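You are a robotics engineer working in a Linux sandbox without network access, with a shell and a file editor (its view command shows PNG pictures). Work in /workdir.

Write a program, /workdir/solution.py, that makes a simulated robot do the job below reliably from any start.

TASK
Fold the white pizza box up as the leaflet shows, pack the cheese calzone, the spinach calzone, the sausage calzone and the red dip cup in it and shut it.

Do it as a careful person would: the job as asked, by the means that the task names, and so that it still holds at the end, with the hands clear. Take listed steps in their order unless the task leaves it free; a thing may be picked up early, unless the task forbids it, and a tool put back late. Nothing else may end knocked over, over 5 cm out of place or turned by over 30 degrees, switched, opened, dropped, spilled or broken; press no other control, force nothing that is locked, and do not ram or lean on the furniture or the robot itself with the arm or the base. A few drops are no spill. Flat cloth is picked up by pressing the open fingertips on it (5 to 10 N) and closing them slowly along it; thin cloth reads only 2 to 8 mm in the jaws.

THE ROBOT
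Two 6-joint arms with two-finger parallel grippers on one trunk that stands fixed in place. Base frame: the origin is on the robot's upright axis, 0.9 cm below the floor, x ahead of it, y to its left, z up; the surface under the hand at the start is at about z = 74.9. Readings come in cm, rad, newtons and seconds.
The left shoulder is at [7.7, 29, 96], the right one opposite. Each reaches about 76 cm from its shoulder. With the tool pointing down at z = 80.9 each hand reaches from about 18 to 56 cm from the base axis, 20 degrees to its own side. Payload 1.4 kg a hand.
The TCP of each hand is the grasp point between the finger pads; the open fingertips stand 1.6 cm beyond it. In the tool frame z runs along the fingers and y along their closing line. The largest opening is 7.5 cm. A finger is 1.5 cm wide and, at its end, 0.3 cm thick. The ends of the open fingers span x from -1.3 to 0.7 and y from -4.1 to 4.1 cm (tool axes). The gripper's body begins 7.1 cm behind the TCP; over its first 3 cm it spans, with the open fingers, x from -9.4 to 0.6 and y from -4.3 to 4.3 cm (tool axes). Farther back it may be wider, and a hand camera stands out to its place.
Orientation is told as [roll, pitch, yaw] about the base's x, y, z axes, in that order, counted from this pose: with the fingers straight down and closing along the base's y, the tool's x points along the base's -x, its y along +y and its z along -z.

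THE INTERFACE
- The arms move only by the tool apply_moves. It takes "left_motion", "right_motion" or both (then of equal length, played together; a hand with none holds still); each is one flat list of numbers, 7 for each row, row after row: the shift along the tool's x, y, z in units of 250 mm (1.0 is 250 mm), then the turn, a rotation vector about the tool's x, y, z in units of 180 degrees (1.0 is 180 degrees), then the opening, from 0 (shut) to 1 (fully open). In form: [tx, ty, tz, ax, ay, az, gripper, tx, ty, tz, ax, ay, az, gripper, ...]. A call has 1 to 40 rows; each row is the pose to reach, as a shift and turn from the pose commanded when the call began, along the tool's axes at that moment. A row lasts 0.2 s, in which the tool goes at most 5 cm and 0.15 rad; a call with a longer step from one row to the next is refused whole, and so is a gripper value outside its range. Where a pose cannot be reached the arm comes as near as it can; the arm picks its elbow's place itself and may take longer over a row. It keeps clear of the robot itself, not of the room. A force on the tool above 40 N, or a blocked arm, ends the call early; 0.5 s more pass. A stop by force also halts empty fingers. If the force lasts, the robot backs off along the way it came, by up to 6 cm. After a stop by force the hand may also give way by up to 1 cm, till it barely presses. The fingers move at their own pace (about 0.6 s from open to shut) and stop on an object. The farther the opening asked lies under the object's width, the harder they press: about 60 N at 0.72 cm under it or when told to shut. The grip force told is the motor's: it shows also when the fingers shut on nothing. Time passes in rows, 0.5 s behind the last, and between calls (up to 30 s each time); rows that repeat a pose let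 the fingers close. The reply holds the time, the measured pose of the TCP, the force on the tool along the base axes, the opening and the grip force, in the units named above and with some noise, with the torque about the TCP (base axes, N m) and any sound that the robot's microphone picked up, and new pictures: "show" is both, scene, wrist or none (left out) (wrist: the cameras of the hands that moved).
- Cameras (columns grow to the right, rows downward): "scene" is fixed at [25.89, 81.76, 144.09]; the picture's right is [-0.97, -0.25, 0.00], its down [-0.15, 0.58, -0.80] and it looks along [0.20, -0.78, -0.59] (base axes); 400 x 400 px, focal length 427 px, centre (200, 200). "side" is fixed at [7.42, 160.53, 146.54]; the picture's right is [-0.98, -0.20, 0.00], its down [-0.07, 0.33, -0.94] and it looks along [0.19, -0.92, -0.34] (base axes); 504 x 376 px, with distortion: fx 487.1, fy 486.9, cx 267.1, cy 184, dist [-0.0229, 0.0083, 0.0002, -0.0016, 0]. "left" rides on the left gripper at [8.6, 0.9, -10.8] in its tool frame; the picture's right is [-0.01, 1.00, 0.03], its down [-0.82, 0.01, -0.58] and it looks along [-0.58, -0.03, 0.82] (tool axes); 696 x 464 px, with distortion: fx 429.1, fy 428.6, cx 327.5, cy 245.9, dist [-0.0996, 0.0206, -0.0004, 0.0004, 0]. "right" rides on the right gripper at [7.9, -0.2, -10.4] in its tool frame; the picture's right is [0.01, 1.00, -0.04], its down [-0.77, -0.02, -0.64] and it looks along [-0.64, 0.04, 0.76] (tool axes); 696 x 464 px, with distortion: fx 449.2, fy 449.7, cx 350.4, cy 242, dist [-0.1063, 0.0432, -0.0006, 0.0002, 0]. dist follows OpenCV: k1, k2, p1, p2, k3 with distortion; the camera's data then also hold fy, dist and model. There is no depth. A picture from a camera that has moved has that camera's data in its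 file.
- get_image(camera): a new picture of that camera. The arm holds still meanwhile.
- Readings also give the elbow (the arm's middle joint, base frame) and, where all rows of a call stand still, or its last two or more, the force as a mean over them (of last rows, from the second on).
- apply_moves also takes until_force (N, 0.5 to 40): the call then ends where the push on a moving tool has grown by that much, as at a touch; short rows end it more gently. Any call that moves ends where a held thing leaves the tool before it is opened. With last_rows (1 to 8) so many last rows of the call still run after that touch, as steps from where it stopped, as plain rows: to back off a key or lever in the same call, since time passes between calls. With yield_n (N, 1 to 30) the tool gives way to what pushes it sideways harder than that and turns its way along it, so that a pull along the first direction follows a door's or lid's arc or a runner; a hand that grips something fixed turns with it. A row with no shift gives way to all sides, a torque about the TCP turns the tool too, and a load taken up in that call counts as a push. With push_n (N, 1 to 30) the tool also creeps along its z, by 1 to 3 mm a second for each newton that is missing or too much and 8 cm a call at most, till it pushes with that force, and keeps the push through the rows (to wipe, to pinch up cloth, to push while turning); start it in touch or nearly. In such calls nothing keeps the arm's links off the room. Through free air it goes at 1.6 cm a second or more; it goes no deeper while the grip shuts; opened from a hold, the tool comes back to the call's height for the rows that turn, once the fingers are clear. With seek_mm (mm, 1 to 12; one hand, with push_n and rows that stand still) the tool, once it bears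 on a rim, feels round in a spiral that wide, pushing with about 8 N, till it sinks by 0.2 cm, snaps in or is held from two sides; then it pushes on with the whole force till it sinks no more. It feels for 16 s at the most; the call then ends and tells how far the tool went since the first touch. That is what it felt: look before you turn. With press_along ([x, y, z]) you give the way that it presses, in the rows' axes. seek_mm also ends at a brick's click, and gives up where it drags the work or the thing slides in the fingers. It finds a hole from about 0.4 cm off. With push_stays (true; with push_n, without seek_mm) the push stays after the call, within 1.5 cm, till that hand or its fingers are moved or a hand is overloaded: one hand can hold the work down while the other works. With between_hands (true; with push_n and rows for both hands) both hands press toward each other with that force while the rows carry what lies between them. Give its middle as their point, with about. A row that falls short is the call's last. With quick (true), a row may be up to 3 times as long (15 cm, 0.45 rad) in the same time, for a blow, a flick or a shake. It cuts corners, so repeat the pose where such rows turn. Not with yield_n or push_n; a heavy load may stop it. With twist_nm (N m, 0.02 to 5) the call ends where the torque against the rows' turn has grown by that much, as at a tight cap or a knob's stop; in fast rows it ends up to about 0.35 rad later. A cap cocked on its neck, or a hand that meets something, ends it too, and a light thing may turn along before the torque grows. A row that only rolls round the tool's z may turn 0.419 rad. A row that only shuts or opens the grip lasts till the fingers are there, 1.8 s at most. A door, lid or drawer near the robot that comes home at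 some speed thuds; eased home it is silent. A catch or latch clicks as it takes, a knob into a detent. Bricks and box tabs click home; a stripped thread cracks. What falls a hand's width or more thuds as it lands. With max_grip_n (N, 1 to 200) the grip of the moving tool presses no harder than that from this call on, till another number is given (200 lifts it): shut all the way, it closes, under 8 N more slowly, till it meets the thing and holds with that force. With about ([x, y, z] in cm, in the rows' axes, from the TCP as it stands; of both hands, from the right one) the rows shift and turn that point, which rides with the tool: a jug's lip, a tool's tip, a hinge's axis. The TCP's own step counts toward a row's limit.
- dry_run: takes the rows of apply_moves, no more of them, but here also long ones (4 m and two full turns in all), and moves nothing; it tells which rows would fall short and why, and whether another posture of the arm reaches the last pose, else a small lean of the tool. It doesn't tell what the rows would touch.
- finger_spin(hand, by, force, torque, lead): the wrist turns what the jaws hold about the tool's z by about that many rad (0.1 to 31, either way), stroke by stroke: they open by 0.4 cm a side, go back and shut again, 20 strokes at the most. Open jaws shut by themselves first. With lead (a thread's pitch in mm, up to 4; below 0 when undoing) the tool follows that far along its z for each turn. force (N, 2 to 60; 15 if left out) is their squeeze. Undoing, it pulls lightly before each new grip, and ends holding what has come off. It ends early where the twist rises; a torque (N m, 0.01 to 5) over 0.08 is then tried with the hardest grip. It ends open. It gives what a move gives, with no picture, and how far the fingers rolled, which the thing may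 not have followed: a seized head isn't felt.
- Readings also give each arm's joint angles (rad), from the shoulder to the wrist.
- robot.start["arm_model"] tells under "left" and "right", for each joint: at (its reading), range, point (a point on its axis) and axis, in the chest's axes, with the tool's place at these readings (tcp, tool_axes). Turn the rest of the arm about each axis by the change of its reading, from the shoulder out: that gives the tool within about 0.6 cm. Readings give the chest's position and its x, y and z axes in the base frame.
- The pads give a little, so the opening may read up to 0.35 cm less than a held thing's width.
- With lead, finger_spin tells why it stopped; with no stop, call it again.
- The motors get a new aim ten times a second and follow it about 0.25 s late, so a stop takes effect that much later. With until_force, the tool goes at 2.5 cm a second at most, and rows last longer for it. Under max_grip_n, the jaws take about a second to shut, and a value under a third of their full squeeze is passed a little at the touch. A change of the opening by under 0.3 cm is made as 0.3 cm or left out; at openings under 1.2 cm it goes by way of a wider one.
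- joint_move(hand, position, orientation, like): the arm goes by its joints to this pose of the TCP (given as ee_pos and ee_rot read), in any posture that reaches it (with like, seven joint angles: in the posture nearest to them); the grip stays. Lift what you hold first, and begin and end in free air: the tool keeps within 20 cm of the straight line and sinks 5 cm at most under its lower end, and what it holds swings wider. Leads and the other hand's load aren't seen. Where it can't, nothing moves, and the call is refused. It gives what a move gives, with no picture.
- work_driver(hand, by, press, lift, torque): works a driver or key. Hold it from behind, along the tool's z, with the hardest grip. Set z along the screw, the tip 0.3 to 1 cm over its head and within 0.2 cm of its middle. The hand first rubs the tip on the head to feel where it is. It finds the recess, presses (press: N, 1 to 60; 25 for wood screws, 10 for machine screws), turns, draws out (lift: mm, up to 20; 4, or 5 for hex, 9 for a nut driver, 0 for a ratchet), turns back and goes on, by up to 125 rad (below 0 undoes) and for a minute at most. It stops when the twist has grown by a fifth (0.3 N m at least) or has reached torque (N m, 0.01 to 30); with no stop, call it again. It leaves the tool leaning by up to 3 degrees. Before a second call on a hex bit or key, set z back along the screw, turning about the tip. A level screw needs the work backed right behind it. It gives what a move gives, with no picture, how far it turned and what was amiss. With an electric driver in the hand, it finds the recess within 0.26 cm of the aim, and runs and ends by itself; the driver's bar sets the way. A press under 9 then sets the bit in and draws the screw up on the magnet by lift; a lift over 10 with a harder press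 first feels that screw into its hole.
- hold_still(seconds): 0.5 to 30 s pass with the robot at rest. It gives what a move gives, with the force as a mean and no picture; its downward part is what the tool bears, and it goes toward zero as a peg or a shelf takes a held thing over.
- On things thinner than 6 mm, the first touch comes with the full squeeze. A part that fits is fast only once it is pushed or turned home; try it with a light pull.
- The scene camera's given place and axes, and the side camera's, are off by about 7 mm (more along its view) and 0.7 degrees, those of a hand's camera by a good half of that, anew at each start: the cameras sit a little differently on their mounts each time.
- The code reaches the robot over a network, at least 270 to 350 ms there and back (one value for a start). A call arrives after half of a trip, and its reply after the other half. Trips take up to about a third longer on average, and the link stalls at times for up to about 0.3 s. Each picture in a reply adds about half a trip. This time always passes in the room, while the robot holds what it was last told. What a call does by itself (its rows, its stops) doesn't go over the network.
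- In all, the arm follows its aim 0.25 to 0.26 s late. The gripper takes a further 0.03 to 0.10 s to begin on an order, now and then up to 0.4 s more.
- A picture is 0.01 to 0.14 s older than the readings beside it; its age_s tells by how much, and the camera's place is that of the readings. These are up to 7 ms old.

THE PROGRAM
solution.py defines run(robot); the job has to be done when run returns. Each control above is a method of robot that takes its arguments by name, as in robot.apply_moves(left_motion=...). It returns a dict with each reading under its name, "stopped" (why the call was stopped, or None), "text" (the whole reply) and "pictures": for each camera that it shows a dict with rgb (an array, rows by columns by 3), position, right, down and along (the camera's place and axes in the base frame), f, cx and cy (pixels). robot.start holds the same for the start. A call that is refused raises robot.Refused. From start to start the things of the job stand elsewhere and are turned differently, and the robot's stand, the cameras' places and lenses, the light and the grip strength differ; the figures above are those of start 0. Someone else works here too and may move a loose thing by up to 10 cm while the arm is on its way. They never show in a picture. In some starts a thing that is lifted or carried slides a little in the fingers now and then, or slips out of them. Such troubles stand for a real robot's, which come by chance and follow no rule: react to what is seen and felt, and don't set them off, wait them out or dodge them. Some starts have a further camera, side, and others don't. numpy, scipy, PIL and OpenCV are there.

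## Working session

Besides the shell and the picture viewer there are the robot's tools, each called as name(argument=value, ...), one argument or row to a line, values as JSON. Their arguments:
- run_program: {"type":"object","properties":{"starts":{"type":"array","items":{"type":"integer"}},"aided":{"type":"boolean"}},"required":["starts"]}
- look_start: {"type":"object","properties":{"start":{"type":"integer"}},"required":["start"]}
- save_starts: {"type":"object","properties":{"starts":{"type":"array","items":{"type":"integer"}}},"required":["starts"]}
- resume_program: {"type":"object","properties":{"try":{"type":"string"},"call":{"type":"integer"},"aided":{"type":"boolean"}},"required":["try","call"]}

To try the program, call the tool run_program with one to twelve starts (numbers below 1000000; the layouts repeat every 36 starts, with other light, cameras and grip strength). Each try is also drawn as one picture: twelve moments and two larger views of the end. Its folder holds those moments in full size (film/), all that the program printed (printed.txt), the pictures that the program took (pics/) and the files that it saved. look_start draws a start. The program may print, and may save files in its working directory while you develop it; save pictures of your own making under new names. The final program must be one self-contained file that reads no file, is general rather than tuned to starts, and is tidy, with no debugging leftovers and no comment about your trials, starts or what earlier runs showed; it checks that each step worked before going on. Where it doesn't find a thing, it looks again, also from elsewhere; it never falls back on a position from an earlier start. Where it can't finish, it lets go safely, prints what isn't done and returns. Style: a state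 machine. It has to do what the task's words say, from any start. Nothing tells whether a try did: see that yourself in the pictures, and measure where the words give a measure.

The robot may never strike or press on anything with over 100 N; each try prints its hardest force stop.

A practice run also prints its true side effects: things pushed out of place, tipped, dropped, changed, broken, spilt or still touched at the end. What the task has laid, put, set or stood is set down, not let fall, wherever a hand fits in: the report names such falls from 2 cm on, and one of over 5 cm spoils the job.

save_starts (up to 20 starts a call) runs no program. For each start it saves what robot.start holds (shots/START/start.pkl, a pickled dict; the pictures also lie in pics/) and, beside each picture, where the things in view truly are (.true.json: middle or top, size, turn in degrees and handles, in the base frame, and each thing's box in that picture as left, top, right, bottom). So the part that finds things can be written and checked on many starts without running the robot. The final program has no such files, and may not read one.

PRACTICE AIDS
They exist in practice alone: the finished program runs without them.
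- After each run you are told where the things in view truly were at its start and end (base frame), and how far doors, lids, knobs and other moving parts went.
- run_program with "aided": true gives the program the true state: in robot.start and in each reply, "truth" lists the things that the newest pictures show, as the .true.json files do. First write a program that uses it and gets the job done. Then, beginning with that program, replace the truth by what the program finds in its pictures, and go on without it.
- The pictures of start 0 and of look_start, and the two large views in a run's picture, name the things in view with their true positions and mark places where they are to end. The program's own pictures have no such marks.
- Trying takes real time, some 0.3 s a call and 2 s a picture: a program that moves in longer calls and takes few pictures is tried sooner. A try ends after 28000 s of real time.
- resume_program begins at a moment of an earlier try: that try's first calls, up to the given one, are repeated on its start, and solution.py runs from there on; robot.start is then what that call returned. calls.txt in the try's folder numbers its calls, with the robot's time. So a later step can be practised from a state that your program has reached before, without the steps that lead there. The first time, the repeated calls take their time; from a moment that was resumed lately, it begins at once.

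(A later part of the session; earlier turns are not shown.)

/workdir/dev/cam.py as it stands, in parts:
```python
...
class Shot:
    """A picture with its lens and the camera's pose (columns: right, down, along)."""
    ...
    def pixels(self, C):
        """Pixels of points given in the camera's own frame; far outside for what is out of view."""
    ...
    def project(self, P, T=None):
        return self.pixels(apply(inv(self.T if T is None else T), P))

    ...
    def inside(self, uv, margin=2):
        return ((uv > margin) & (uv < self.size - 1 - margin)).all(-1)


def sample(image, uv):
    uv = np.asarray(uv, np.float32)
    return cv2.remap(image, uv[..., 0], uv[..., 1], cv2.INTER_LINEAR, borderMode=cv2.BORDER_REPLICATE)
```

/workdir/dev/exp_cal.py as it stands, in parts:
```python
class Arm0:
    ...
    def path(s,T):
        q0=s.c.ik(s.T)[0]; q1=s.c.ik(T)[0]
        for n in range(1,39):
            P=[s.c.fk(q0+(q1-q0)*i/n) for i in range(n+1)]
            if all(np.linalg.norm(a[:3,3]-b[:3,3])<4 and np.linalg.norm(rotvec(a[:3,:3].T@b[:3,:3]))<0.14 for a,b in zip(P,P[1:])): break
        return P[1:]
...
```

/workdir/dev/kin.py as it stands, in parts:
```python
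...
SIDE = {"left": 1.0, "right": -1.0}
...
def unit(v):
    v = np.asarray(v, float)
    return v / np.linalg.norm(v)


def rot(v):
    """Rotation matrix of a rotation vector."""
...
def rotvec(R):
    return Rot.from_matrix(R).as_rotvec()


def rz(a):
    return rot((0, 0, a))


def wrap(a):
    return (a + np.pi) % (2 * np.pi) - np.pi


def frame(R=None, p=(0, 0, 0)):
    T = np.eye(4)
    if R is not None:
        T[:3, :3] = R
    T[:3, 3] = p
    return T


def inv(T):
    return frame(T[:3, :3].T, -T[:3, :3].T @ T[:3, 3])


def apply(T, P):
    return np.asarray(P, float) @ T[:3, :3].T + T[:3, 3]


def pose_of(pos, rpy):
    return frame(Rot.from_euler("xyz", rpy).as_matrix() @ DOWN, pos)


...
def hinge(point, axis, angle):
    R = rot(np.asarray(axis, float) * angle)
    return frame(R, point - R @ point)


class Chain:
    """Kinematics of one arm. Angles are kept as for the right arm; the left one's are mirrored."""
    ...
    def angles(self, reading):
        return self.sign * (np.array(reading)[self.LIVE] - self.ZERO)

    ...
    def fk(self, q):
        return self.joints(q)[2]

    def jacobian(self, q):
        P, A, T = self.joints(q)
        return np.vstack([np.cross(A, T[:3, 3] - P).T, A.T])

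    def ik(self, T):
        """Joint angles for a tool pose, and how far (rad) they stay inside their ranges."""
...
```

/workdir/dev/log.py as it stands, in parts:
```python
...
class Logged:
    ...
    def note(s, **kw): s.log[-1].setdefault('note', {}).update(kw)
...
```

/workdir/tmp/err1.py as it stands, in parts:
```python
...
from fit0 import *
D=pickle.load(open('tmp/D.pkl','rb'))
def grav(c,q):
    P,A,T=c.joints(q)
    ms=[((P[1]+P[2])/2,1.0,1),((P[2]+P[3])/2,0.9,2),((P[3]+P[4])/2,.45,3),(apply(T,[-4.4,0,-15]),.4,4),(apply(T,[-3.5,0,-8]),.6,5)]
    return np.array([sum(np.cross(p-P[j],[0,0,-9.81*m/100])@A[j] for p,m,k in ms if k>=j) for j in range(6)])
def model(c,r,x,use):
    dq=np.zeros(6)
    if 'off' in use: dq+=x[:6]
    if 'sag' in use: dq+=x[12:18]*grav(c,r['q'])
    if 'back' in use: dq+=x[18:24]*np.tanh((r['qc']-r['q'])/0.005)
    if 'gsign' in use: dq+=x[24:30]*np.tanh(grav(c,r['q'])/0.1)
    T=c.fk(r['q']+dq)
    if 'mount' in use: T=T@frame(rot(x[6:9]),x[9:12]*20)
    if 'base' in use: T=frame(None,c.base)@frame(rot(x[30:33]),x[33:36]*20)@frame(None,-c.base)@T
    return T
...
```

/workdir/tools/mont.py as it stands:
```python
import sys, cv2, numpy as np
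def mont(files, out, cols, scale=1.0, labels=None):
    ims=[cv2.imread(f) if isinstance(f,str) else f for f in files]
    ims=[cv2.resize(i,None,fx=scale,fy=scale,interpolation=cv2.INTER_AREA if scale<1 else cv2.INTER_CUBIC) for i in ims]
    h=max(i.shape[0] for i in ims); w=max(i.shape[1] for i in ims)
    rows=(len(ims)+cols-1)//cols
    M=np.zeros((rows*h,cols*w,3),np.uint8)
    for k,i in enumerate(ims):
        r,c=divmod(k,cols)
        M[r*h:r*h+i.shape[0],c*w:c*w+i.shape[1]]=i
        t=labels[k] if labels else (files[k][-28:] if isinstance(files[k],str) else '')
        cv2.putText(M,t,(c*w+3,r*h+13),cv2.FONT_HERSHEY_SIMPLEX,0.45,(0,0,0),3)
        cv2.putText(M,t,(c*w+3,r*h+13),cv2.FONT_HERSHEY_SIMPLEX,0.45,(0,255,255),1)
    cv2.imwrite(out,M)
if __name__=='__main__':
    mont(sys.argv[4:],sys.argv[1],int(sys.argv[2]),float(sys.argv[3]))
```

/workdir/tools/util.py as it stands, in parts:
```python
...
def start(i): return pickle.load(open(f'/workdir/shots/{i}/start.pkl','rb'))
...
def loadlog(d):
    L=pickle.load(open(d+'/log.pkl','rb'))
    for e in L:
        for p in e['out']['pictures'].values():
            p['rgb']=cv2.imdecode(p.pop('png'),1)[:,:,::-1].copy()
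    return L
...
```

View /workdir/runs/004_start17/film.png

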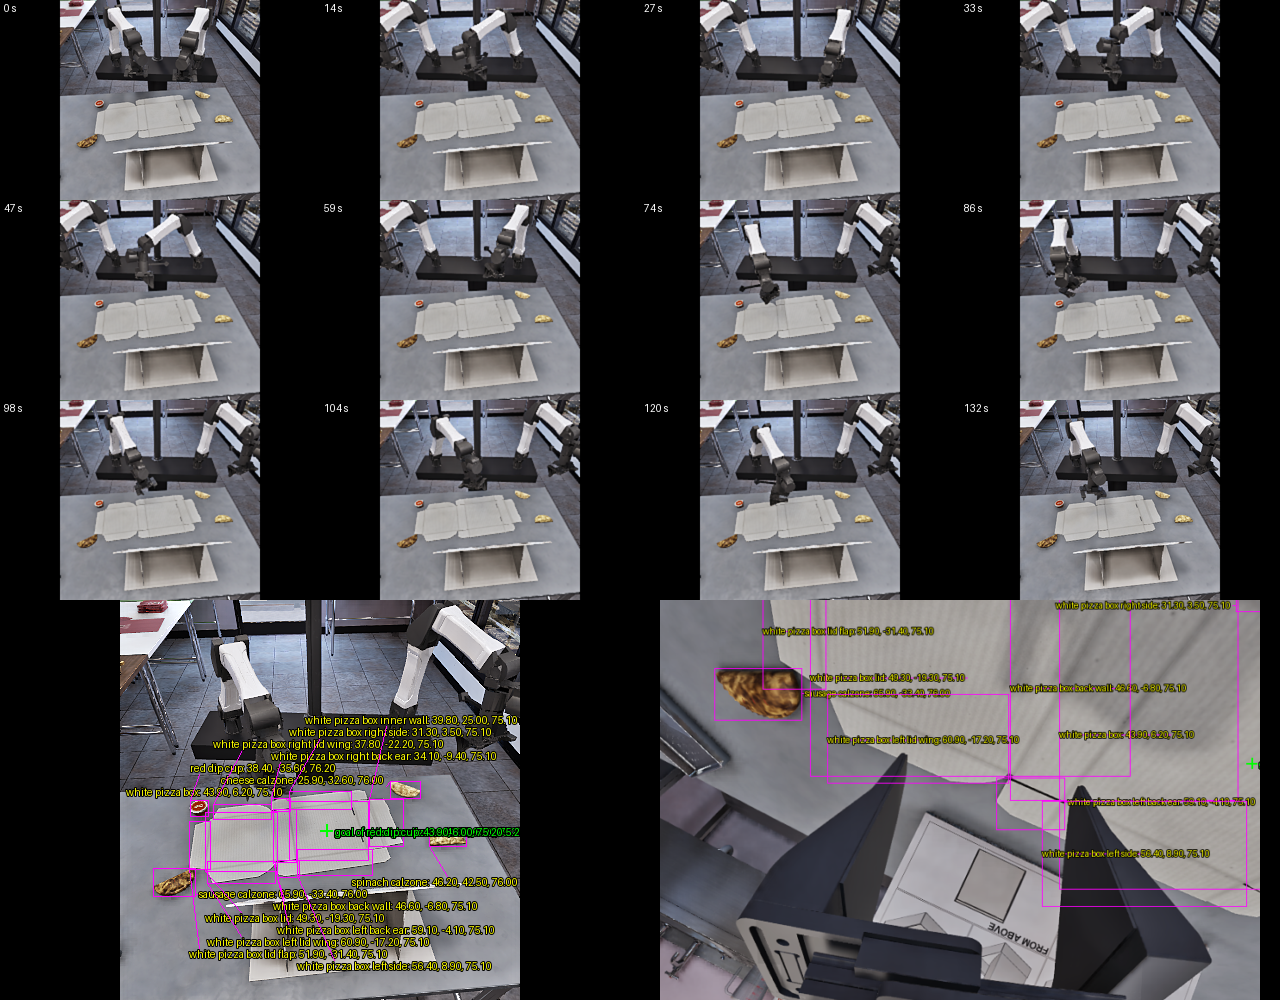

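```bash
cd /workdir; cat > tmp/f.py <<'EOF'
import sys; sys.path[:0]=['tools','dev','tmp']
from fit0 import *
ims=[]
for st,ns in ((17,(2,3,21,22)),(0,(5,6,24,25))):
    L=loadlog(f'runs/004_start{st}')
    for n in ns:
        e=L[n]; o=e['out']; h=e['note']['hand']; sh=Shot(o['pictures'][h]); T=pose_of(o[h+'_ee_pos'],o[h+'_ee_rot']); w=o[h+'_grip_width']/2
        im=(255*(sh.rgb[:,:,::-1]/255.)**.55).astype(np.uint8)
        c=sh.project(apply(T,[[0,w,1.6]]))[0]; x0=int(c[0])-50; y0=int(c[1])-30
        z=cv2.resize(im[y0:y0+100,x0:x0+100],None,fx=4,fy=4,interpolation=cv2.INTER_CUBIC)
        for p,col in (([0.7,w,1.6],(0,0,255)),([-.7,w,1.6],(0,255,0)),([.7,w+.3,1.6],(255,0,0)),([.7,w,0],(0,255,255))):
            u=(sh.project(apply(T,[p]))[0]-[x0,y0]+.5)*4; cv2.circle(z,tuple(u.astype(int)),3,col,-1)
        ims.append(z)
mont(ims,'tmp/m.png',4,1)
a=cv2.imread('shots/18/pics/000_scene.png')[0:200,130:330]; b=cv2.imread('shots/17/pics/000_scene.png')[20:190,90:290]; c=cv2.imread('shots/29/pics/000_scene.png')[30:230,70:270]; d=cv2.imread('shots/2/pics/000_scene.png')[200:400,120:320]
mont([(255*(i/255.)**.55).astype(np.uint8) for i in (a,b,c,d)],'tmp/m2.png',4,2)
m=cv2.imread('tmp/m.png'); cv2.imwrite('tmp/m.png',np.r_[m,cv2.imread('tmp/m2.png')])
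EOF
python3 tmp/f.py
```

```text
(no output)
```

View /workdir/tmp/m.png

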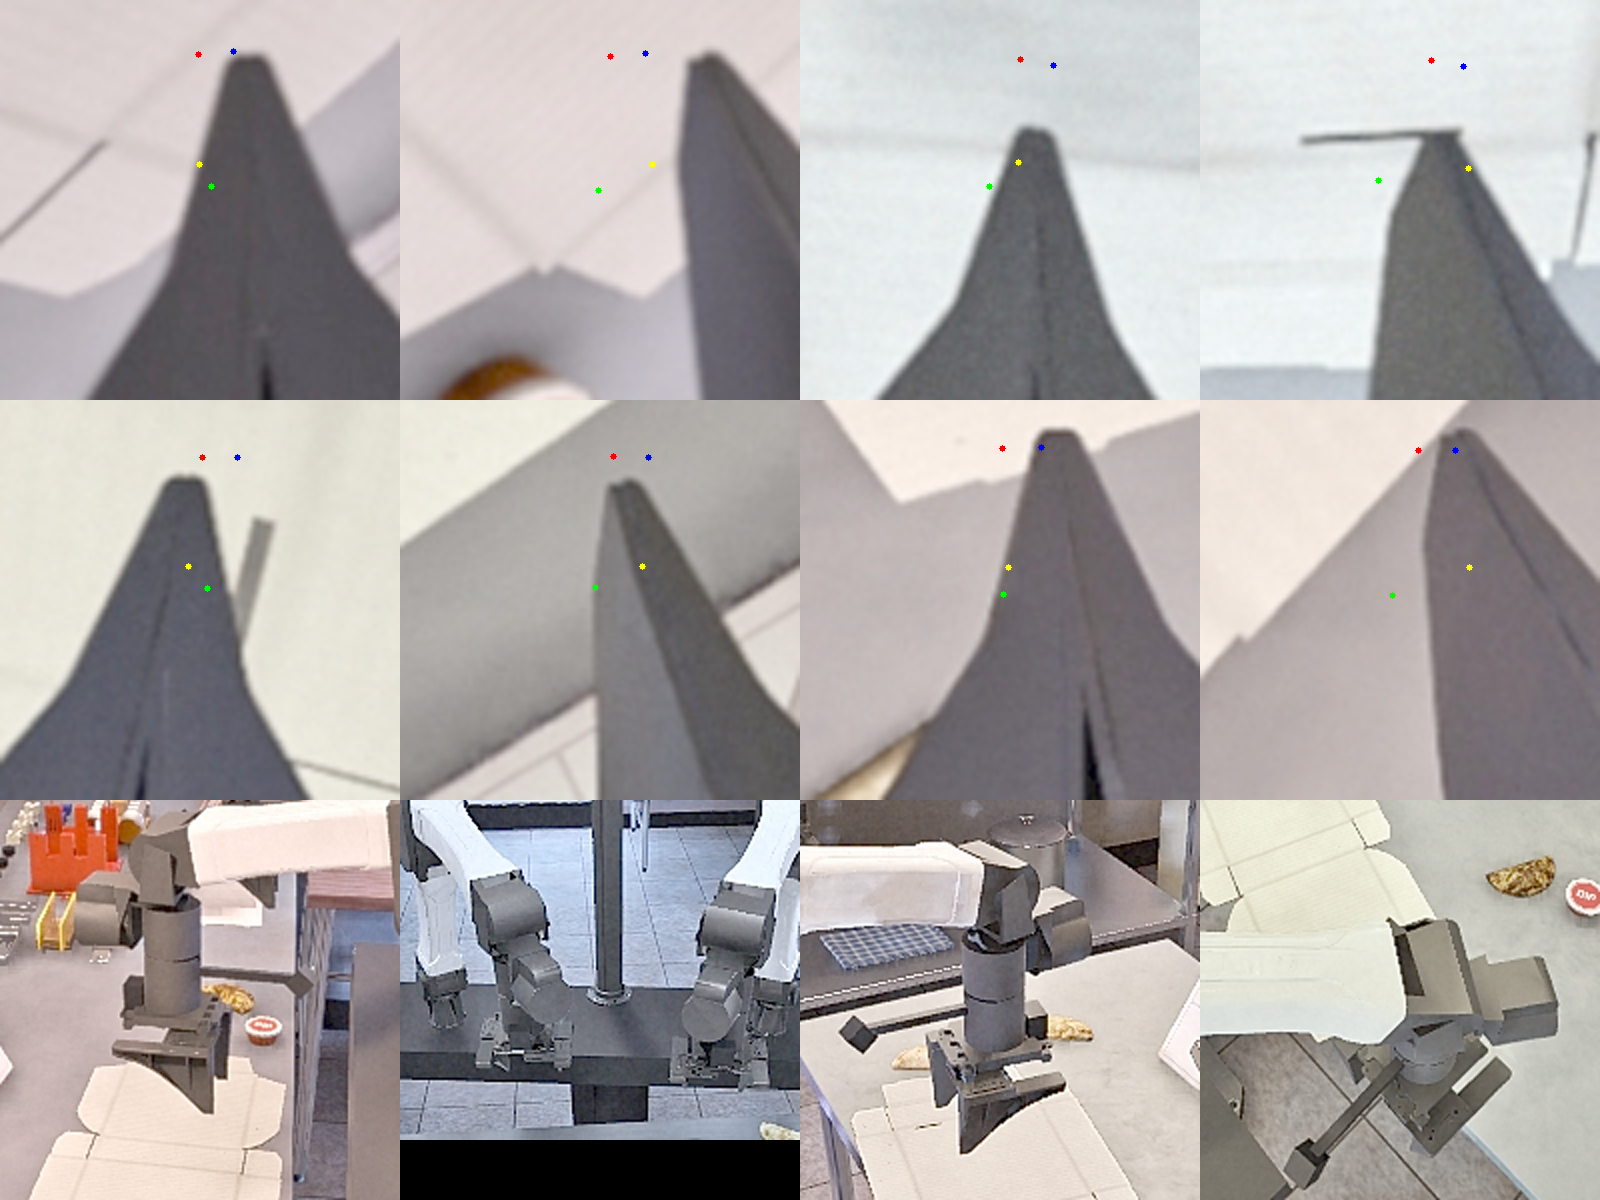

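```bash
cd /workdir; cat > tmp/f.py <<'EOF'
import sys; sys.path[:0]=['tools','dev','tmp']
from fit0 import *
def tip(sh,M,p):
    C=inv(M)
    c=sh.pixels(apply(C,p)); d=unit(sh.pixels(apply(C,p+np.array([0.4,0,.6])))-c); n=np.array([-d[1],d[0]])
    a,b=np.meshgrid(np.arange(-60,40,.5),np.arange(-45,45,.5),indexing='ij')
    uv=c+a[...,None]*d+b[...,None]*n
    g=sample(sh.grey,uv)
    dark=np.median(g[:10][g[:10]<=np.percentile(g[:10],25)]); 
    bright=np.median(g[-60:])
    if bright<dark+50: return None
    m=(g<(dark+bright)/2).astype(np.uint8); m=cv2.morphologyEx(m,cv2.MORPH_OPEN,np.ones((5,5),np.uint8))
    k,lab=cv2.connectedComponents(m); l=np.bincount(lab[0][lab[0]>0]).argmax(); m=lab==l
    top=np.nonzero(m.any(1))[0].max()
    if top>190 or m[top-8].sum()>34: return None
    j=np.nonzero(m[top-4])[0].mean()
    return c+(a[top,0]+.25)*d+(-45+j*.5)*n
res=[]
for i in range(36):
    s=start(i)
    for h in SIDE:
        sh=Shot(s['pictures'][h]); M=inv(pose_of(s[h+'_ee_pos'],s[h+'_ee_rot']))@sh.T
        P=np.array([[.55,3.85,1.5],[.55,-3.85,1.5]])
        u=[tip(sh,M,p) for p in P]
        if u[0] is None or u[1] is None: continue
        o=least_squares(lambda x:(sh.pixels(apply(inv(M),P+x))-u).ravel(),np.zeros(3))
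        res.append(np.r_[o.x+[.55,0,1.5],np.abs(o.fun).max(),h=='left'])
res=np.array(res); res=res[res[:,3]<3]
print(len(res),res.mean(0),np.median(res,0),res.std(0)); print(np.median(res[res[:,4]==1],0),np.median(res[res[:,4]==0],0))
EOF
python3 tmp/f.py
```

```text
64 [0.717 0.048 1.336 0.484 0.516] [0.676 0.035 1.302 0.369 1.   ] [0.378 0.288 0.4   0.452 0.5  ]
[0.657 0.128 1.171 0.361 1.   ] [ 0.72  -0.014  1.493  0.396  0.   ]
```

```bash
cd /workdir; cat > tmp/err3.py <<'EOF'
import sys; sys.path[:0]=['tools','dev','tmp']
from fit0 import *
D=pickle.load(open('tmp/D.pkl','rb'))
src=open('tmp/err1.py').read(); exec(src[src.index('def grav'):src.index('def model')])
def basis(c,r,use):
    J=c.jacobian(r['q']); R=r['T'][:3,:3]; O=np.zeros((3,3)); I=np.eye(3); B=[]; A=rz(r['q'][0])
    if 'J' in use: B.append(J*.05)
    if 'sag' in use: B.append((J*grav(c,r['q']))[:,1:5]*.01)
    if 'tp' in use: B.append(np.r_[R,O]*.5)
    if 'tr' in use: B.append(np.r_[O,R]*.05)
    if 'bp' in use: B.append(np.r_[I,O]*.5)
    if 'br' in use: B.append(np.r_[O,I]*.05)
    if 'ap' in use: B.append(np.r_[A,O]*.5)
    if 'ar' in use: B.append(np.r_[O,A]*.05)
    if 'Jr' in use: B.append(J*np.r_[0,0,0,1,1,1][:,None]*.05)
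    if 'Jp' in use: B.append(J*np.r_[1,1,1,0,0,0][:,None]*.01)
    if 'gain' in use: B.append(J*(r['q']-[0,.6,1.3,1,0,0])*.02)
    if 'back' in use: B.append(J*np.tanh((r['qc']-r['q'])/.005)*.003)
    if 'lin' in use:
        d=(r['T'][:3,3]-[40,5,90])/20
        for k in range(3): B.append(np.r_[I,O]*.3*d[k])
    return np.hstack(B)
W=np.r_[1,1,1,30,30,30]
for use in (['tp','tr','J'],['tp','tr','bp','br'],['tp','tr','ap','ar'],['tp','Jr','bp'],['tp','Jr','ap'],['tp','Jr','Jp'],['tp','tr','J','bp'],['tp','tr','J','gain'],['tp','tr','J','bp','br','gain'],['tp','tr','Jr','bp','lin'],['tp','tr','Jr','Jp','bp','back'],['tp','tr','Jr','Jp','bp','sag'],['tp','tr','Jr','Jp','bp','gain']):
    E=[]
    for k,(c,rows) in D.items():
        rows=[r for r in rows if r['ok']]
        if k[0]==0: continue
        A=np.array([basis(c,r,use)*W[:,None] for r in rows]); y=np.array([np.r_[r['Tt'][:3,3]-r['T'][:3,3],rotvec(r['Tt'][:3,:3]@r['T'][:3,:3].T)]*W for r in rows])
        for i in range(len(rows)):
            m=np.arange(len(rows))!=i; a=A[m].reshape(-1,A.shape[2])
            x=np.linalg.solve(a.T@a+.02*np.eye(a.shape[1]),a.T@y[m].ravel()); E.append((y[i]-A[i]@x)/W*[1,1,1,57,57,57])
    print(use,(np.median(np.abs(E),0)*1.48).round(2))
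EOF
python3 tmp/err3.py
```

```text
['tp', 'tr', 'J'] [0.29 0.29 0.28 0.31 0.52 0.3 ]
['tp', 'tr', 'bp', 'br'] [0.28 0.24 0.25 0.58 0.81 0.31]
['tp', 'tr', 'ap', 'ar'] [0.29 0.28 0.24 0.27 0.49 0.32]
['tp', 'Jr', 'bp'] [0.28 0.24 0.25 0.28 0.52 0.34]
['tp', 'Jr', 'ap'] [0.29 0.28 0.24 0.28 0.52 0.34]
['tp', 'Jr', 'Jp'] [0.29 0.29 0.23 0.28 0.52 0.34]
['tp', 'tr', 'J', 'bp'] [0.2  0.2  0.22 0.3  0.51 0.32]
['tp', 'tr', 'J', 'gain'] [0.29 0.27 0.23 0.36 0.56 0.36]
['tp', 'tr', 'J', 'bp', 'br', 'gain'] [0.2  0.19 0.22 0.33 0.49 0.36]
['tp', 'tr', 'Jr', 'bp', 'lin'] [0.21 0.19 0.3  0.29 0.5  0.3 ]
['tp', 'tr', 'Jr', 'Jp', 'bp', 'back'] [0.23 0.23 0.22 0.27 0.5  0.27]
['tp', 'tr', 'Jr', 'Jp', 'bp', 'sag'] [0.2  0.19 0.21 0.31 0.54 0.31]
['tp', 'tr', 'Jr', 'Jp', 'bp', 'gain'] [0.23 0.19 0.23 0.32 0.52 0.37]
```

```bash
cd /workdir; cat > dev/box.py <<'EOF'
CARD = 0.28


def both(half):
    """An outline that is symmetric in x, from its half at x > 0 (listed by rising y)."""
    return half + [(-x, y) for x, y in half[::-1]]


def _panels():
    """name: (parent, point on the crease, crease axis, outline), all on the flat blank."""
    P = {
        "base": (None, (0, 0), (1, 0), both([(10.16, -10.66), (10.16, 10.66)])),
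        "front": ("base", (0, -10.66), (-1, 0), both([(10.3, -15.97), (10.3, -10.66)])),
        "rim": ("front", (0, -15.97), (-1, 0), both([(10.0, -16.65), (10.0, -15.97)])),
        "inner": ("rim", (0, -16.65), (-1, 0), both([(4.0, -21.92), (4.15, -22.2), (7.25, -22.2),
                                                     (7.4, -21.92), (9.7, -21.92), (9.95, -16.65)])),
        "back": ("base", (0, 10.66), (1, 0), both([(10.16, 10.66), (10.16, 15.96)])),
        "lid": ("back", (0, 15.96), (1, 0), both([(9.7, 15.96), (9.7, 36.26)])),
        "flap": ("lid", (0, 36.26), (1, 0), both([(9.15, 36.26), (7.95, 40.72)])),
    }
    side = [(10.16, -10.32), (15.48, -10.32), (15.48, 10.32), (10.16, 10.32)]
    ear = [(10.45, 10.32), (15.28, 10.32), (15.28, 14.35), (14.25, 16.3), (10.45, 16.3)]
    wing = [(9.7, 16.7), (10.6, 16.85), (11.5, 17.35), (12.4, 18.3), (13.25, 19.6), (14.12, 21.45),
            (14.12, 33.9), (9.7, 35.45)]
    for s, tag in ((1, "+"), (-1, "-")):
        P["side" + tag] = ("base", (10.16 * s, 0), (0, -s), [(x * s, y) for x, y in side][::s])
        P["wing" + tag] = ("lid", (9.7 * s, 0), (0, -s), [(x * s, y) for x, y in wing][::s])
        for e, end in ((1, "back ear"), (-1, "front ear")):
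            P[end + tag] = ("side" + tag, (0, 10.32 * e), (e, 0), [(x * s, y * e) for x, y in ear][::s * e])
    return {n: (a, np.r_[p, 0.0], np.r_[d, 0.0], np.array(o)) for n, (a, p, d, o) in P.items()}


PANELS = _panels()
SLOTS = [np.array([(3.8, -10.25), (7.4, -10.25), (7.4, -9.8), (3.8, -9.8)]) - (dx, 0) for dx in (0, 11.2)]


def unfold(angles):
    """Pose of each panel (flat blank -> box frame) for these crease angles, in degrees."""
    T = {}
    for name, (parent, point, axis, _) in PANELS.items():
        T[name] = T[parent] @ hinge(point, axis, np.radians(angles.get(name, 0.0))) if parent else np.eye(4)
    return T


def within(outline, P):
    """Which of the points P (.., 2) lie inside the outline."""
    x, y = P[..., 0], P[..., 1]
    hit = np.zeros(x.shape, bool)
    for (ax, ay), (bx, by) in zip(outline, np.roll(outline, -1, 0)):
        if ay != by:
            hit ^= ((ay > y) != (by > y)) & (x < ax + (y - ay) * (bx - ax) / (by - ay))
    return hit


def rim_points(outline, step, inset=0.35):
    """Points along an anticlockwise outline, with their outward normals."""
    P, N = [], []
    for a, b in zip(outline, np.roll(outline, -1, 0)):
        length = np.linalg.norm(b - a)
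        if length > 2 * inset:
            t = (b - a) / length
            for s in np.linspace(inset, length - inset, max(1, int(length / step))):
                P.append(a + t * s)
                N.append((t[1], -t[0]))
    return np.array(P), np.array(N)
EOF
cat > dev/arm0.py <<'EOF'
TIP = np.array([0.1, 0.0, 1.5])
CORNER = np.array([0.7, 0.0, 1.35])


def flat_edges():
    P, N = [], []
    for n, (_, _, _, o) in PANELS.items():
        p, m = rim_points(o, 0.5)
        ok = ~np.any([within(v[3], p + 0.9 * m) for v in PANELS.values()], 0)
        P.append(p[ok]); N.append(m[ok])
    for o in SLOTS:
        p, m = rim_points(o, 0.4); P.append(p); N.append(-m)
    P, N = np.vstack(P), np.vstack(N)
    return np.c_[P, np.full(len(P), CARD / 2)], np.c_[N, np.zeros(len(P))]


def fit_flat(sh, C, rs=(45, 30, 20, 12, 6, 4, 3)):
    from scipy.optimize import least_squares
    P0, N = flat_edges()
    g = cv2.GaussianBlur(sh.grey, (0, 0), 0.8)
    for r in rs:
        P = P0.copy()
        P[((C[:3, 3] - P) * N).sum(1) > 0, 2] *= EDGE_SIDE
        uv = sh.project(P, C); t = sh.project(P + 0.1 * np.cross(Z, N), C) - uv; n = np.c_[t[:, 1], -t[:, 0]]; n /= np.linalg.norm(n, axis=1)[:, None] + 1e-9
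        n *= np.sign(((sh.project(P + 0.1 * N, C) - uv) * n).sum(1))[:, None]
        s = np.arange(-r - 3, r + 3.1, 0.5)
        S = uv[:, None] + n[:, None] * s[None, :, None]
        v = sample(g, S); d = (v[:, :-4] - v[:, 4:])[:, 4:-4]; ss = s[6:-6]
        d = d * (v[:, 12:] > 50) * (v[:, :-12] > 150) * sh.inside(S[:, 6:-6], 4)
        k = d.argmax(1); ok = (d.max(1) > 15) & sh.inside(uv, 5)
        w = np.exp(-(np.arange(len(ss))[None] - k[:, None]) ** 2 / 18) * np.maximum(d, 0) ** 2
        tgt = uv + n * ((w * ss).sum(1) / (w.sum(1) + 1e-9))[:, None]
        if ok.sum() < 30: return C, 0, 9
        f = lambda x: np.r_[((sh.project(P[ok], C @ frame(rot(x[:3]), x[3:])) - tgt[ok]) * n[ok]).sum(1), x[3:] * (2 if r > 10 else .2)]
        o = least_squares(f, np.zeros(6), loss='cauchy', f_scale=max(r / 8, .7), x_scale=[.03] * 3 + [1] * 3)
        C = C @ frame(rot(o.x[:3]), o.x[3:])
    e = np.abs(o.fun[:-3])
    return C, (e < 1.5).sum(), np.median(e)
EDGE_SIDE = 1


def find_tip(sh, M, p):
    C = inv(M)
    c = sh.pixels(apply(C, p)); d = unit(sh.pixels(apply(C, p + np.array([0.4, 0, .6]))) - c); n = np.array([-d[1], d[0]])
    a, b = np.meshgrid(np.arange(-60, 40, .5), np.arange(-45, 45, .5), indexing='ij')
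    g = sample(sh.grey, c + a[..., None] * d + b[..., None] * n)
    dark = np.median(g[:10][g[:10] <= np.percentile(g[:10], 25)]); bright = np.median(g[-60:])
    if bright < dark + 50: return None
    m = cv2.morphologyEx((g < (dark + bright) / 2).astype(np.uint8), cv2.MORPH_OPEN, np.ones((5, 5), np.uint8))
    k, lab = cv2.connectedComponents(m)
    if not lab[0].any(): return None
    m = lab == np.bincount(lab[0][lab[0] > 0]).argmax()
    top = np.nonzero(m.any(1))[0].max()
    if top > 190 or m[top - 8].sum() > 34: return None
    return c + (a[top, 0] + .25) * d + (-45 + np.nonzero(m[top - 4])[0].mean() * .5) * n


def mount_shift(sh, M):
    from scipy.optimize import least_squares
    P = CORNER + [[0, 3.85, 0], [0, -3.85, 0]]
    u = [find_tip(sh, M, p) for p in P]
    if u[0] is None or u[1] is None: return None
    o = least_squares(lambda x: (sh.pixels(apply(inv(M), P + x)) - u).ravel(), np.zeros(3))
    return -o.x if np.abs(o.fun).max() < 3 else None


class Errors:
    """True tool pose against the one read, learnt from measurements (a Gaussian process)."""
    def __init__(s, chain):
        s.c = chain; s.data = []; s.alpha = None
    def basis(s, T):
        J = s.c.jacobian(s.c.ik(T)[0]); R = T[:3, :3]; O = np.zeros((3, 3)); I = np.eye(3)
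        return np.hstack([J * np.r_[0, 0, 0, 1, 1, 1][:, None] * .04, J * .008, np.r_[R, O] * .2, np.r_[I, O] * .5, np.r_[O, R] * .01])
    def kernel(s, Ta, Ba, Tb, Bb):
        d = np.sum((Ta[:3, 3] - Tb[:3, 3]) ** 2) / 20 ** 2 + np.sum((Ta[:3, :3] - Tb[:3, :3]) ** 2) / 2 / 1.0 ** 2
        return Ba @ Bb.T + np.exp(-d / 2) * np.diag(np.r_[[.3] * 3, [.008] * 3] ** 2)
    def add(s, T, H, y, sd):
        s.data.append((T, s.basis(T), H, y, sd))
        K = np.block([[a[2] @ s.kernel(a[0], a[1], b[0], b[1]) @ b[2].T for b in s.data] for a in s.data])
        s.alpha = np.linalg.solve(K + np.diag(np.concatenate([d[4] for d in s.data]) ** 2), np.concatenate([d[3] for d in s.data]))
    def add_pose(s, T, true):
        s.add(T, np.eye(6), np.r_[true[:3, 3] - T[:3, 3], rotvec(true[:3, :3] @ T[:3, :3].T)], np.r_[[.1] * 3, [.004] * 3])
    def twist(s, T):
        if not s.data: return np.zeros(6)
        B = s.basis(T)
        return np.hstack([s.kernel(T, B, d[0], d[1]) @ d[2].T for d in s.data]) @ s.alpha
    def true(s, T):
        e = s.twist(T)
        return frame(rot(e[3:]) @ T[:3, :3], T[:3, 3] + e[:3])
    def read(s, T):
        e = s.twist(T)
        return frame(rot(-e[3:]) @ T[:3, :3], T[:3, 3] - e[:3])


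def between(A, B, t):
    return frame(A[:3, :3] @ rot(t * rotvec(A[:3, :3].T @ B[:3, :3])), A[:3, 3] + t * (B[:3, 3] - A[:3, 3]))


def apart(A, B):
    return np.linalg.norm(A[:3, 3] - B[:3, 3]), np.arccos(np.clip((np.sum(A[:3, :3] * B[:3, :3]) - 1) / 2, -1, 1))


class Arm:
    DEAD = np.array([.003, .026, .018, .020, .018, .013])
    def __init__(s, W, name):
        s.W = W; s.name = name; s.chain = Chain(name, W.robot.start['arm_model'][name]); s.err = Errors(s.chain)
        s.update(W.robot.start); s.cmd = s.read.copy(); s.grip = 1.0; s.goal = s.q.copy(); s.way = np.zeros(6); s.shift = np.zeros(3)
        s.trim = np.zeros(6)
    def update(s, o):
        if s.name + '_ee_pos' in o:
            s.read = pose_of(o[s.name + '_ee_pos'], o[s.name + '_ee_rot']); s.q = s.chain.ik(s.read)[0]
            s.force = np.array(o.get(s.name + '_mean force', o[s.name + '_contact_force'])); s.width = o[s.name + '_grip_width']
    def pose(s): return s.err.true(s.read)
    def aims(s, Q):
        out = []
        for q in Q:
            s.way = np.clip(s.way + (q - s.goal) / 0.003, -1, 1); s.goal = q
            T = s.chain.fk(q + s.way * s.DEAD + s.trim); last = out[-1] if out else s.cmd
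            d, a = apart(last, T); n = int(max(d / 4.8, a / .145)) + 1
            out += [between(last, T, (i + 1) / n) for i in range(n)]
        return out
    def send(s, aims, grip=None, hold=1, **kw):
        aims = aims + [aims[-1] if aims else s.cmd] * hold
        if grip is not None: s.grip = grip
        for k in range(0, len(aims), 40):
            rows = []
            for T in aims[k:k + 40]:
                D = inv(s.cmd) @ T; rows += [*(D[:3, 3] / 25), *(rotvec(D[:3, :3]) / np.pi), s.grip]
            o = s.W.call('apply_moves', **{s.name + '_motion': [float(v) for v in rows]}, **kw)
            s.cmd = T
            s.W.robot.note(cmd=T, hand=s.name, goal=s.goal, way=s.way)
            bad = [l for l in o['text'].split('\n') if 'out of reach' in l or 'fall short' in l]
            if bad or o['stopped']:
                print('   !!', s.name, o['stopped'], bad); s.cmd = s.read.copy(); s.goal = s.q.copy(); s.way = np.zeros(6); break
        return o
    def path(s, poses, step=1.5, turn=0.08):
        Q = []; A = s.chain.fk(s.goal)
        for T in poses:
            B = s.err.read(T); d, a = apart(A, B); n = int(max(d / step, a / turn) - 1e-6) + 1
            for i in range(n):
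                q, m = s.chain.ik(between(A, B, (i + 1) / n)); Q.append(q)
                if m < 0.03: print('   limit', s.name, round(m, 2), q.round(2))
            A = B
        return Q
    def line(s, poses, step=1.5, turn=0.08, **kw):
        return s.send(s.aims(s.path(poses if isinstance(poses, list) else [poses], step, turn)), **kw)
    def swing(s, T, **kw):
        q1, m = s.chain.ik(s.err.read(T)); q0 = s.goal
        if m < 0.03: print('   limit', s.name, round(m, 2), q1.round(2))
        d, a = apart(s.chain.fk(q0), s.chain.fk(q1)); n = int(max(d / 3.2, a / .11)) + 1
        return s.send(s.aims([q0 + (q1 - q0) * (i + 1) / n for i in range(n)]), **kw)
    def settle(s, tol=0.12, tries=3, **kw):
        for _ in range(tries):
            d, a = apart(s.read, s.chain.fk(s.goal))
            if d < tol and a < .015: break
            r = s.goal - s.q
            s.trim = s.trim + r * (np.abs(r) > .0015)
            s.way = np.where(np.abs(r) > .003, np.sign(r), s.way)
            s.send(s.aims([s.goal]), **kw)
        return (s.read[:3, 3] - s.chain.fk(s.goal)[:3, 3]).round(2)


def aim(tip, along, xdir, point=TIP):
    """Tool pose with the fingers' end at tip, pointing along, the camera's side toward xdir."""
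    z = unit(along); y = unit(np.cross(z, xdir)); R = np.array([np.cross(y, z), y, z]).T
    return frame(R, np.asarray(tip, float) - R @ point)


NAMES = {'right side': 'side+', 'left side': 'side-', 'front wall': 'front', 'wall top': 'rim', 'inner wall': 'inner', 'back wall': 'back', 'lid': 'lid', 'lid flap': 'flap',
         'right lid wing': 'wing+', 'left lid wing': 'wing-', 'right front ear': 'front ear+', 'left front ear': 'front ear-', 'right back ear': 'back ear+', 'left back ear': 'back ear-'}


class World:
    def __init__(s, robot):
        s.robot = robot; s.ang = {}; s.B = None; s.truth(robot.start)
        s.arms = {n: Arm(s, n) for n in SIDE}; s.L = s.arms['left']; s.R = s.arms['right']
    def truth(s, o):
        T = {t['name']: t for t in o.get('truth', [])}; s.seen = {}
        for k, v in NAMES.items():
            if 'white pizza box ' + k in T: s.seen[v] = s.ang[v] = T['white pizza box ' + k]['now']
        b = T.get('white pizza box')
        if b:
            s.b = b; a = np.radians(b['yaw']); ax = [np.angle(complex(*T['white pizza box ' + k]['pivot'][:2]) - complex(*b['centre'][:2])) - o for k, o in (('back wall', np.pi / 2), ('front wall', -np.pi / 2), ('right side', 0), ('left side', np.pi)) if 'white pizza box ' + k in T]
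            if ax: a += np.mean(wrap(np.array(ax) - a)) * len(ax) / (len(ax) + 1)
            s.B = frame(rz(a), [*b['centre'][:2], (b['centre'][2] + sum(b['foot_top_z'])) / 3])
    def call(s, name, **kw):
        o = getattr(s.robot, name)(**kw); s.truth(o); s.o = o
        for a in s.arms.values(): a.update(o)
        for l in o['text'].split('\n'):
            if 'sound' in l or 'hear' in l or 'click' in l: print('   ##', l)
        return o
    def say(s, tag, *arms):
        print(f'[{s.robot.n}]', tag, 'box', s.b['centre'], s.b['yaw'], s.b['tilt'], {k: round(v) for k, v in s.seen.items() if abs(v) > .6},
              *[f'{a.name[0]} tip {apply(inv(s.B) @ a.pose(), TIP).round(2).tolist()} F {(s.B[:3,:3].T@a.force).round(0).tolist()} w {a.width}' for a in arms])
    def look(s, a, o=None):
        sh = Shot((o or s.call('get_image', camera=a.name))['pictures'][a.name]); M = inv(a.read) @ sh.T
        if a.width > 7.3 and not a.shift.any():
            d = mount_shift(sh, M); print('mount', a.name, d)
            if d is not None: a.shift = d
        M = frame(None, a.shift) @ M
        C, n, m = fit_flat(sh, inv(s.B) @ a.pose() @ M)
        true = s.B @ C @ inv(M)
        print('look', a.name, n, round(m, 2), (true[:3, 3] - a.pose()[:3, 3]).round(2), np.degrees(rotvec(true[:3, :3] @ a.pose()[:3, :3].T)).round(1))
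        if n > 80 and m < .5: a.err.add_pose(a.read, true)
    def at(s, tip, along, xdir, point=TIP):
        return s.B @ aim(tip, along, xdir, point)
    def dump(s):
        import pickle
        pickle.dump({n: {k: v for k, v in a.__dict__.items() if k not in ('W', 'chain', 'err')} | {'data': a.err.data, 'alpha': a.err.alpha} for n, a in s.arms.items()}, open('state.pkl', 'wb'))
EOF
cat > dev/e1.py <<'EOF'
def calib(W):
    L, R = W.L, W.R
    R.swing(pose_of([28,-42,97],[0,-.1,-.3]))
    for p,al,x in (([3,-3,16],[0,0.1,-1],[1,-.4,0]),([6,-10,11],[-.1,.2,-1],[.6,-1,0]),([12,-2,9],[-.5,0,-1],[1,0,0])):
        W.look(L,L.swing(W.at(p,al,x),show='wrist'))
    L.swing(pose_of([28,42,97],[0,-.1,.3]))
    for p,al,x in (([2,14,16],[0,-0.1,-1],[1,.4,0]),([2,10,11],[0,-.3,-1],[.6,1,0])):
        W.look(R,R.swing(W.at(p,al,x),show='wrist'))
def main(robot):
    W=World(robot); L,R=W.L,W.R
    calib(W)
    H=lambda z:W.at([2,8,z],[0,-.5,-1],[.6,1,0])
    R.line(H(3),grip=0); print(R.settle()); W.say('hover',R)
    for z in (1,0.5,0,-.5,-1,-2,-3):
        R.line(H(z),step=.5); W.say(f'press {z}',R)
    P=lambda x,z:W.at([x,-5,z],[-.7,0,-1],[1,0,0])
    L.swing(P(17,10),grip=0); L.line(P(17,2)); print(L.settle()); W.say('hover',L)
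    for z in (1,.5,0,-.5):
        L.line(P(17,z),step=.5); W.say(f'down {z}',L)
    for x in (16.5,16,15.5,15,14.5):
        L.line(P(x,-.3),step=.5); W.say(f'in {x}',L)
    W.call('get_image',camera='left'); W.call('get_image',camera='scene')
    for a in (5,10,15,20,30,45,60,75,90):
        t=np.radians(a); L.line(P(10.16+4.4*np.cos(t)+.6*np.sin(t),-.3+4.4*np.sin(t)),step=.5); W.say(f'arc {a}',L)
    W.call('get_image',camera='left'); W.call('get_image',camera='right'); W.call('get_image',camera='scene')
    L.line(P(17,5),step=.7); W.say('released',L)
    W.call('hold_still',seconds=5); W.say('5 s later')
    W.dump()
EOF
./mk kin cam box arm0 e1
```

```text
(no output)
```

run_program(
  starts=[17],
  aided=true,
)

```text
start 17: the program ran to its end; ended at 71 s after 45 calls; force stops 0; side effects: calzone box is still touched; picture: runs/005_start17/film.png
truly, at the start (base frame, cm): white pizza box middle [43.9, 6.2, 75.1], turned -168.0 degrees; cheese calzone middle [25.9, 32.6, 76.0], turned -116.0 degrees; white pizza box inside top [43.9, 6.0, 75.2], turned -168.0 degrees; spinach calzone middle [46.2, 42.5, 76.0], turned 97.0 degrees; sausage calzone middle [65.9, -33.4, 76.0], turned -55.0 degrees; red dip cup middle [38.4, -35.6, 76.2], turned -74.0 degrees; white pizza box right back ear middle [34.1, -9.4, 75.1], turned to 0.0 degrees (shut 90.0, open 0.0); white pizza box front wall middle [41.1, 19.2, 75.1], turned to -0.0 degrees (shut 90.0, open 0.0); white pizza box right front ear middle [28.6, 16.5, 75.1], turned to -0.0 degrees (shut 90.0, open 0.0); white pizza box wall top middle [40.4, 22.2, 75.1], turned to -0.0 degrees (shut 90.0, open 0.0); white pizza box inner wall middle [39.8, 25.0, 75.1], turned to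 0.0 degrees (shut 90.0, open 0.0); white pizza box right side middle [31.3, 3.5, 75.1], turned to 0.0 degrees (shut 90.0, open 0.0); white pizza box right lid wing middle [37.8, -22.2, 75.1], turned to 0.0 degrees (shut 90.0, open 0.0); white pizza box back wall middle [46.6, -6.8, 75.1], turned to -0.0 degrees (shut 90.0, open 0.0); white pizza box left front ear middle [53.6, 21.8, 75.1], turned to -0.0 degrees (shut 90.0, open 0.0); white pizza box lid middle [49.3, -19.3, 75.1], turned to 0.0 degrees (shut 90.0, open 0.0)
truly, at the end (base frame, cm): white pizza box middle [43.9, 6.3, 75.1], turned -168.0 degrees; cheese calzone middle [25.9, 32.6, 76.0], turned -116.0 degrees; white pizza box inside top [43.9, 6.2, 75.2], turned -168.0 degrees; spinach calzone middle [46.2, 42.5, 76.0], turned 97.0 degrees; sausage calzone middle [65.9, -33.4, 76.0], turned -55.0 degrees; red dip cup middle [38.4, -35.6, 76.2], turned -74.0 degrees; white pizza box back wall middle [46.7, -6.7, 75.1], turned to 0.0 degrees (shut 90.0, open 0.0); white pizza box right side middle [31.4, 3.6, 75.1], turned to 0.0 degrees (shut 90.0, open 0.0); white pizza box right back ear middle [34.2, -9.3, 75.1], turned to 0.0 degrees (shut 90.0, open 0.0); white pizza box right front ear middle [28.6, 16.6, 75.1], turned to -0.0 degrees (shut 90.0, open 0.0); white pizza box left back ear middle [59.2, -3.9, 75.1], turned to 0.0 degrees (shut 90.0, open 0.0); white pizza box left side middle [56.4, 9.0, 75.1], turned to 0.0 degrees (shut 90.0, open 0.0); white pizza box lid middle [49.4, -19.2, 75.1], turned to -0.0 degrees (shut 90.0, open 0.0); white pizza box right lid wing middle [37.9, -22.1, 75.1], turned to 0.0 degrees (shut 90.0, open 0.0); white pizza box front wall middle [41.1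, 19.4, 75.1], turned to -0.0 degrees (shut 90.0, open 0.0); white pizza box wall top middle [40.5, 22.3, 75.1], turned to -0.0 degrees (shut 90.0, open 0.0)
truly, parts that move: white pizza box right back ear turns from 90 (shut) to 0 (open) degrees: 0 at the start, 0 to 0 on the way, 0 at the end; white pizza box front wall turns from 90 (shut) to 0 (open) degrees: -0 at the start, -0 to -0 on the way, -0 at the end; white pizza box right front ear turns from 90 (shut) to 0 (open) degrees: -0 at the start, -0 to -0 on the way, -0 at the end; white pizza box wall top turns from 90 (shut) to 0 (open) degrees: -0 at the start, -0 to -0 on the way, -0 at the end; white pizza box inner wall turns from 90 (shut) to 0 (open) degrees: 0 at the start, 0 to 0 on the way, 0 at the end; white pizza box right side turns from 90 (shut) to 0 (open) degrees: 0 at the start, 0 to 0 on the way, 0 at the end; white pizza box right lid wing turns from 90 (shut) to 0 (open) degrees: 0 at the start, 0 to 0 on the way, 0 at the end; white pizza box back wall turns from 90 (shut) to 0 (open) degrees: -0 at the start, -0 to -0 on the way, 0 at the end
 rad)"]
[32] arc 5 box [43.9, 6.3, 75.1] -168.0 0 {} l tip [17.12, -5.25, 6.91] F [0.0, 0.0, 2.0] w 0.0
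   !! left None ["left hand out of reach, approached as far as the arm can: row 1 (row 1: the arm would meet the robot's body; short by 1.6 cm and 0.035 rad)"]
[33] arc 10 box [43.9, 6.3, 75.1] -168.0 0 {} l tip [17.12, -5.25, 6.91] F [-0.0, 0.0, 3.0] w 0.0
   !! left None ["left hand out of reach, approached as far as the arm can: row 1 (row 1: the arm would meet the robot's body; short by 1.6 cm and 0.035 rad)"]
[34] arc 15 box [43.9, 6.3, 75.1] -168.0 0 {} l tip [17.13, -5.22, 6.91] F [-1.0, 1.0, 3.0] w 0.0
   !! left None ["left hand out of reach, approached as far as the arm can: row 1 (row 1: the arm would meet the robot's body; short by 1.6 cm and 0.035 rad)"]
[35] arc 20 box [43.9, 6.3, 75.1] -168.0 0 {} l tip [17.13, -5.22, 6.91] F [-1.0, -0.0, 2.0] w 0.0
   !! left None ["left hand out of reach, approached as far as the arm can: row 1 (row 1: the arm would meet the robot's body; short by 1.6 cm and 0.035 rad)"]
[36] arc 30 box [43.9, 6.3, 75.1] -168.0 0 {} l tip [17.14, -5.19, 6.91] F [-1.0, -0.0, 2.0] w 0.0
   !! left None ["left hand out of reach, approached as far as the arm can: row 1 (row 1: the arm would meet the robot's body; short by 1.6 cm and 0.035 rad)"]
[37] arc 45 box [43.9, 6.3, 75.1] -168.0 0 {} l tip [17.14, -5.19, 6.91] F [-0.0, -0.0, 3.0] w 0.0
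   !! left None ["left hand out of reach, approached as far as the arm can: row 1 (row 1: the arm would meet the robot's body; short by 1.5 cm and 0.035 rad)"]
[38] arc 60 box [43.9, 6.3, 75.1] -168.0 0 {} l tip [17.14, -5.19, 6.91] F [-0.0, -1.0, 3.0] w 0.0
   !! left None ["left hand out of reach, approached as far as the arm can: row 1 (row 1: the arm would meet the robot's body; short by 1.4 cm and 0.035 rad)"]
[39] arc 75 box [43.9, 6.3, 75.1] -168.0 0 {} l tip [17.14, -5.19, 6.91] F [-0.0, -0.0, 2.0] w 0.0
   !! left None ["left hand out of reach, approached as far as the arm can: row 1 (row 1: the arm would meet the robot's body; short by 1.1 cm and 0.035 rad)"]
[40] arc 90 box [43.9, 6.3, 75.1] -168.0 0 {} l tip [17.14, -5.19, 6.91] F [-1.0, 0.0, 3.0] w 0.0
   !! left None ["left hand out of reach, approached as far as the arm can: row 1 (row 1: the arm would meet the robot's body; short by 1.8 cm and 0.017 rad)"]
[44] released box [43.9, 6.3, 75.1] -168.0 0 {} l tip [17.14, -5.19, 6.91] F [-1.0, -0.0, 2.0] w 0.0
[45] 5 s later box [43.9, 6.3, 75.1] -168.0 0 {}
calls 45 cpu 0.6
```

```bash
cd /workdir; head -32 runs/005_start17/printed.txt | cut -c1-220; python3 tools/mont.py tmp/m.png 2 2 $(ls runs/005_start17/pics/*scene.png | tail -1) $(ls runs/005_start17/pics/*side.png | tail -1)
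```

```text
mount left [-0.48083821 -0.42966232  0.53415715]
look left 145 0.13 [ 0.04 -0.31 -0.19] [-0.3 -2.8 -2.3]
look left 233 0.15 [-0.08 -0.29  0.27] [ 0.3 -0.4 -0.2]
look left 164 0.17 [-0.52 -0.6   0.31] [ 0.3  0.7 -0. ]
   limit right -0.01 [ 0.49  0.99  0.58  1.55 -0.1  -0.1 ]
mount right [ 0.76517521 -0.26461439 -0.31386807]
look right 167 0.11 [ 0.16  0.04 -0.2 ] [-0.7 -1.3  2.1]
look right 187 0.15 [ 0.13 -0.24 -0.12] [-0.7  0.1 -0.3]
[-0.17 -0.01  0.  ]
[11] hover box [43.9, 6.2, 75.1] -168.0 0 {} r tip [2.18, 7.97, 3.0] F [7.0, 1.0, 0.0] w 0.0
[12] press 1 box [43.9, 6.2, 75.1] -168.0 0 {} r tip [2.03, 7.91, 1.15] F [-0.0, -1.0, 2.0] w 0.0
[13] press 0.5 box [43.9, 6.2, 75.1] -168.0 0 {} r tip [2.01, 7.9, 0.65] F [1.0, -1.0, 2.0] w 0.0
[14] press 0 box [43.9, 6.2, 75.1] -168.0 0 {} r tip [2.05, 7.91, 0.33] F [0.0, -0.0, 3.0] w 0.0
[15] press -0.5 box [43.9, 6.2, 75.1] -168.0 0 {} r tip [2.04, 7.91, 0.3] F [1.0, -1.0, 4.0] w 0.0
[16] press -1 box [43.9, 6.2, 75.1] -168.0 0 {} r tip [2.06, 7.89, 0.26] F [2.0, -0.0, 6.0] w 0.0
[17] press -2 box [43.9, 6.2, 75.1] -168.0 0 {} r tip [2.06, 7.85, 0.19] F [3.0, 2.0, 10.0] w 0.0
[18] press -3 box [43.9, 6.2, 75.1] -168.0 0 {} r tip [2.14, 7.7, 0.15] F [4.0, 3.0, 14.0] w 0.0
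   !! left None ["left hand out of reach, approached as far as the arm can: row 3 (row 3: the arm would meet the robot's body; short by 1.2 cm and 0.0 rad)"]
[ 0. -0.  0.]
[20] hover box [43.9, 6.2, 75.1] -168.0 0 {} l tip [17.12, -5.38, 6.9] F [-1.0, 0.0, 2.0] w 0.0
   !! left None ["left hand out of reach, approached as far as the arm can: row 1 (row 1: the arm would meet the robot's body; short by 1.6 cm and 0.017 rad)"]
[21] down 1 box [43.9, 6.2, 75.1] -168.0 0 {} l tip [17.1, -5.34, 6.91] F [-0.0, -1.0, 3.0] w 0.0
   !! left None ["left hand out of reach, approached as far as the arm can: row 1 (row 1: the arm would meet the robot's body; short by 1.6 cm and 0.017 rad)"]
[22] down 0.5 box [43.9, 6.2, 75.1] -168.0 0 {} l tip [17.1, -5.34, 6.91] F [0.0, -0.0, 3.0] w 0.0
   !! left None ["left hand out of reach, approached as far as the arm can: row 1 (row 1: the arm would meet the robot's body; short by 1.6 cm and 0.017 rad)"]
[23] down 0 box [43.9, 6.2, 75.1] -168.0 0 {} l tip [17.1, -5.34, 6.91] F [-1.0, -0.0, 3.0] w 0.0
   !! left None ["left hand out of reach, approached as far as the arm can: row 1 (row 1: the arm would meet the robot's body; short by 1.6 cm and 0.017 rad)"]
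[24] down -0.5 box [43.9, 6.2, 75.1] -168.0 0 {} l tip [17.1, -5.34, 6.91] F [-1.0, -0.0, 3.0] w 0.0
   !! left None ["left hand out of reach, approached as far as the arm can: row 1 (row 1: the arm would meet the robot's body; short by 1.6 cm and 0.017 rad)"]
[25] in 16.5 box [43.9, 6.2, 75.1] -168.0 0 {} l tip [17.1, -5.34, 6.91] F [-1.0, 0.0, 2.0] w 0.0
   !! left None ["left hand out of reach, approached as far as the arm can: row 1 (row 1: the arm would meet the robot's body; short by 1.7 cm and 0.035 rad)"]
[26] in 16 box [43.9, 6.3, 75.1] -168.0 0 {} l tip [17.12, -5.24, 6.91] F [-0.0, 0.0, 2.0] w 0.0
```

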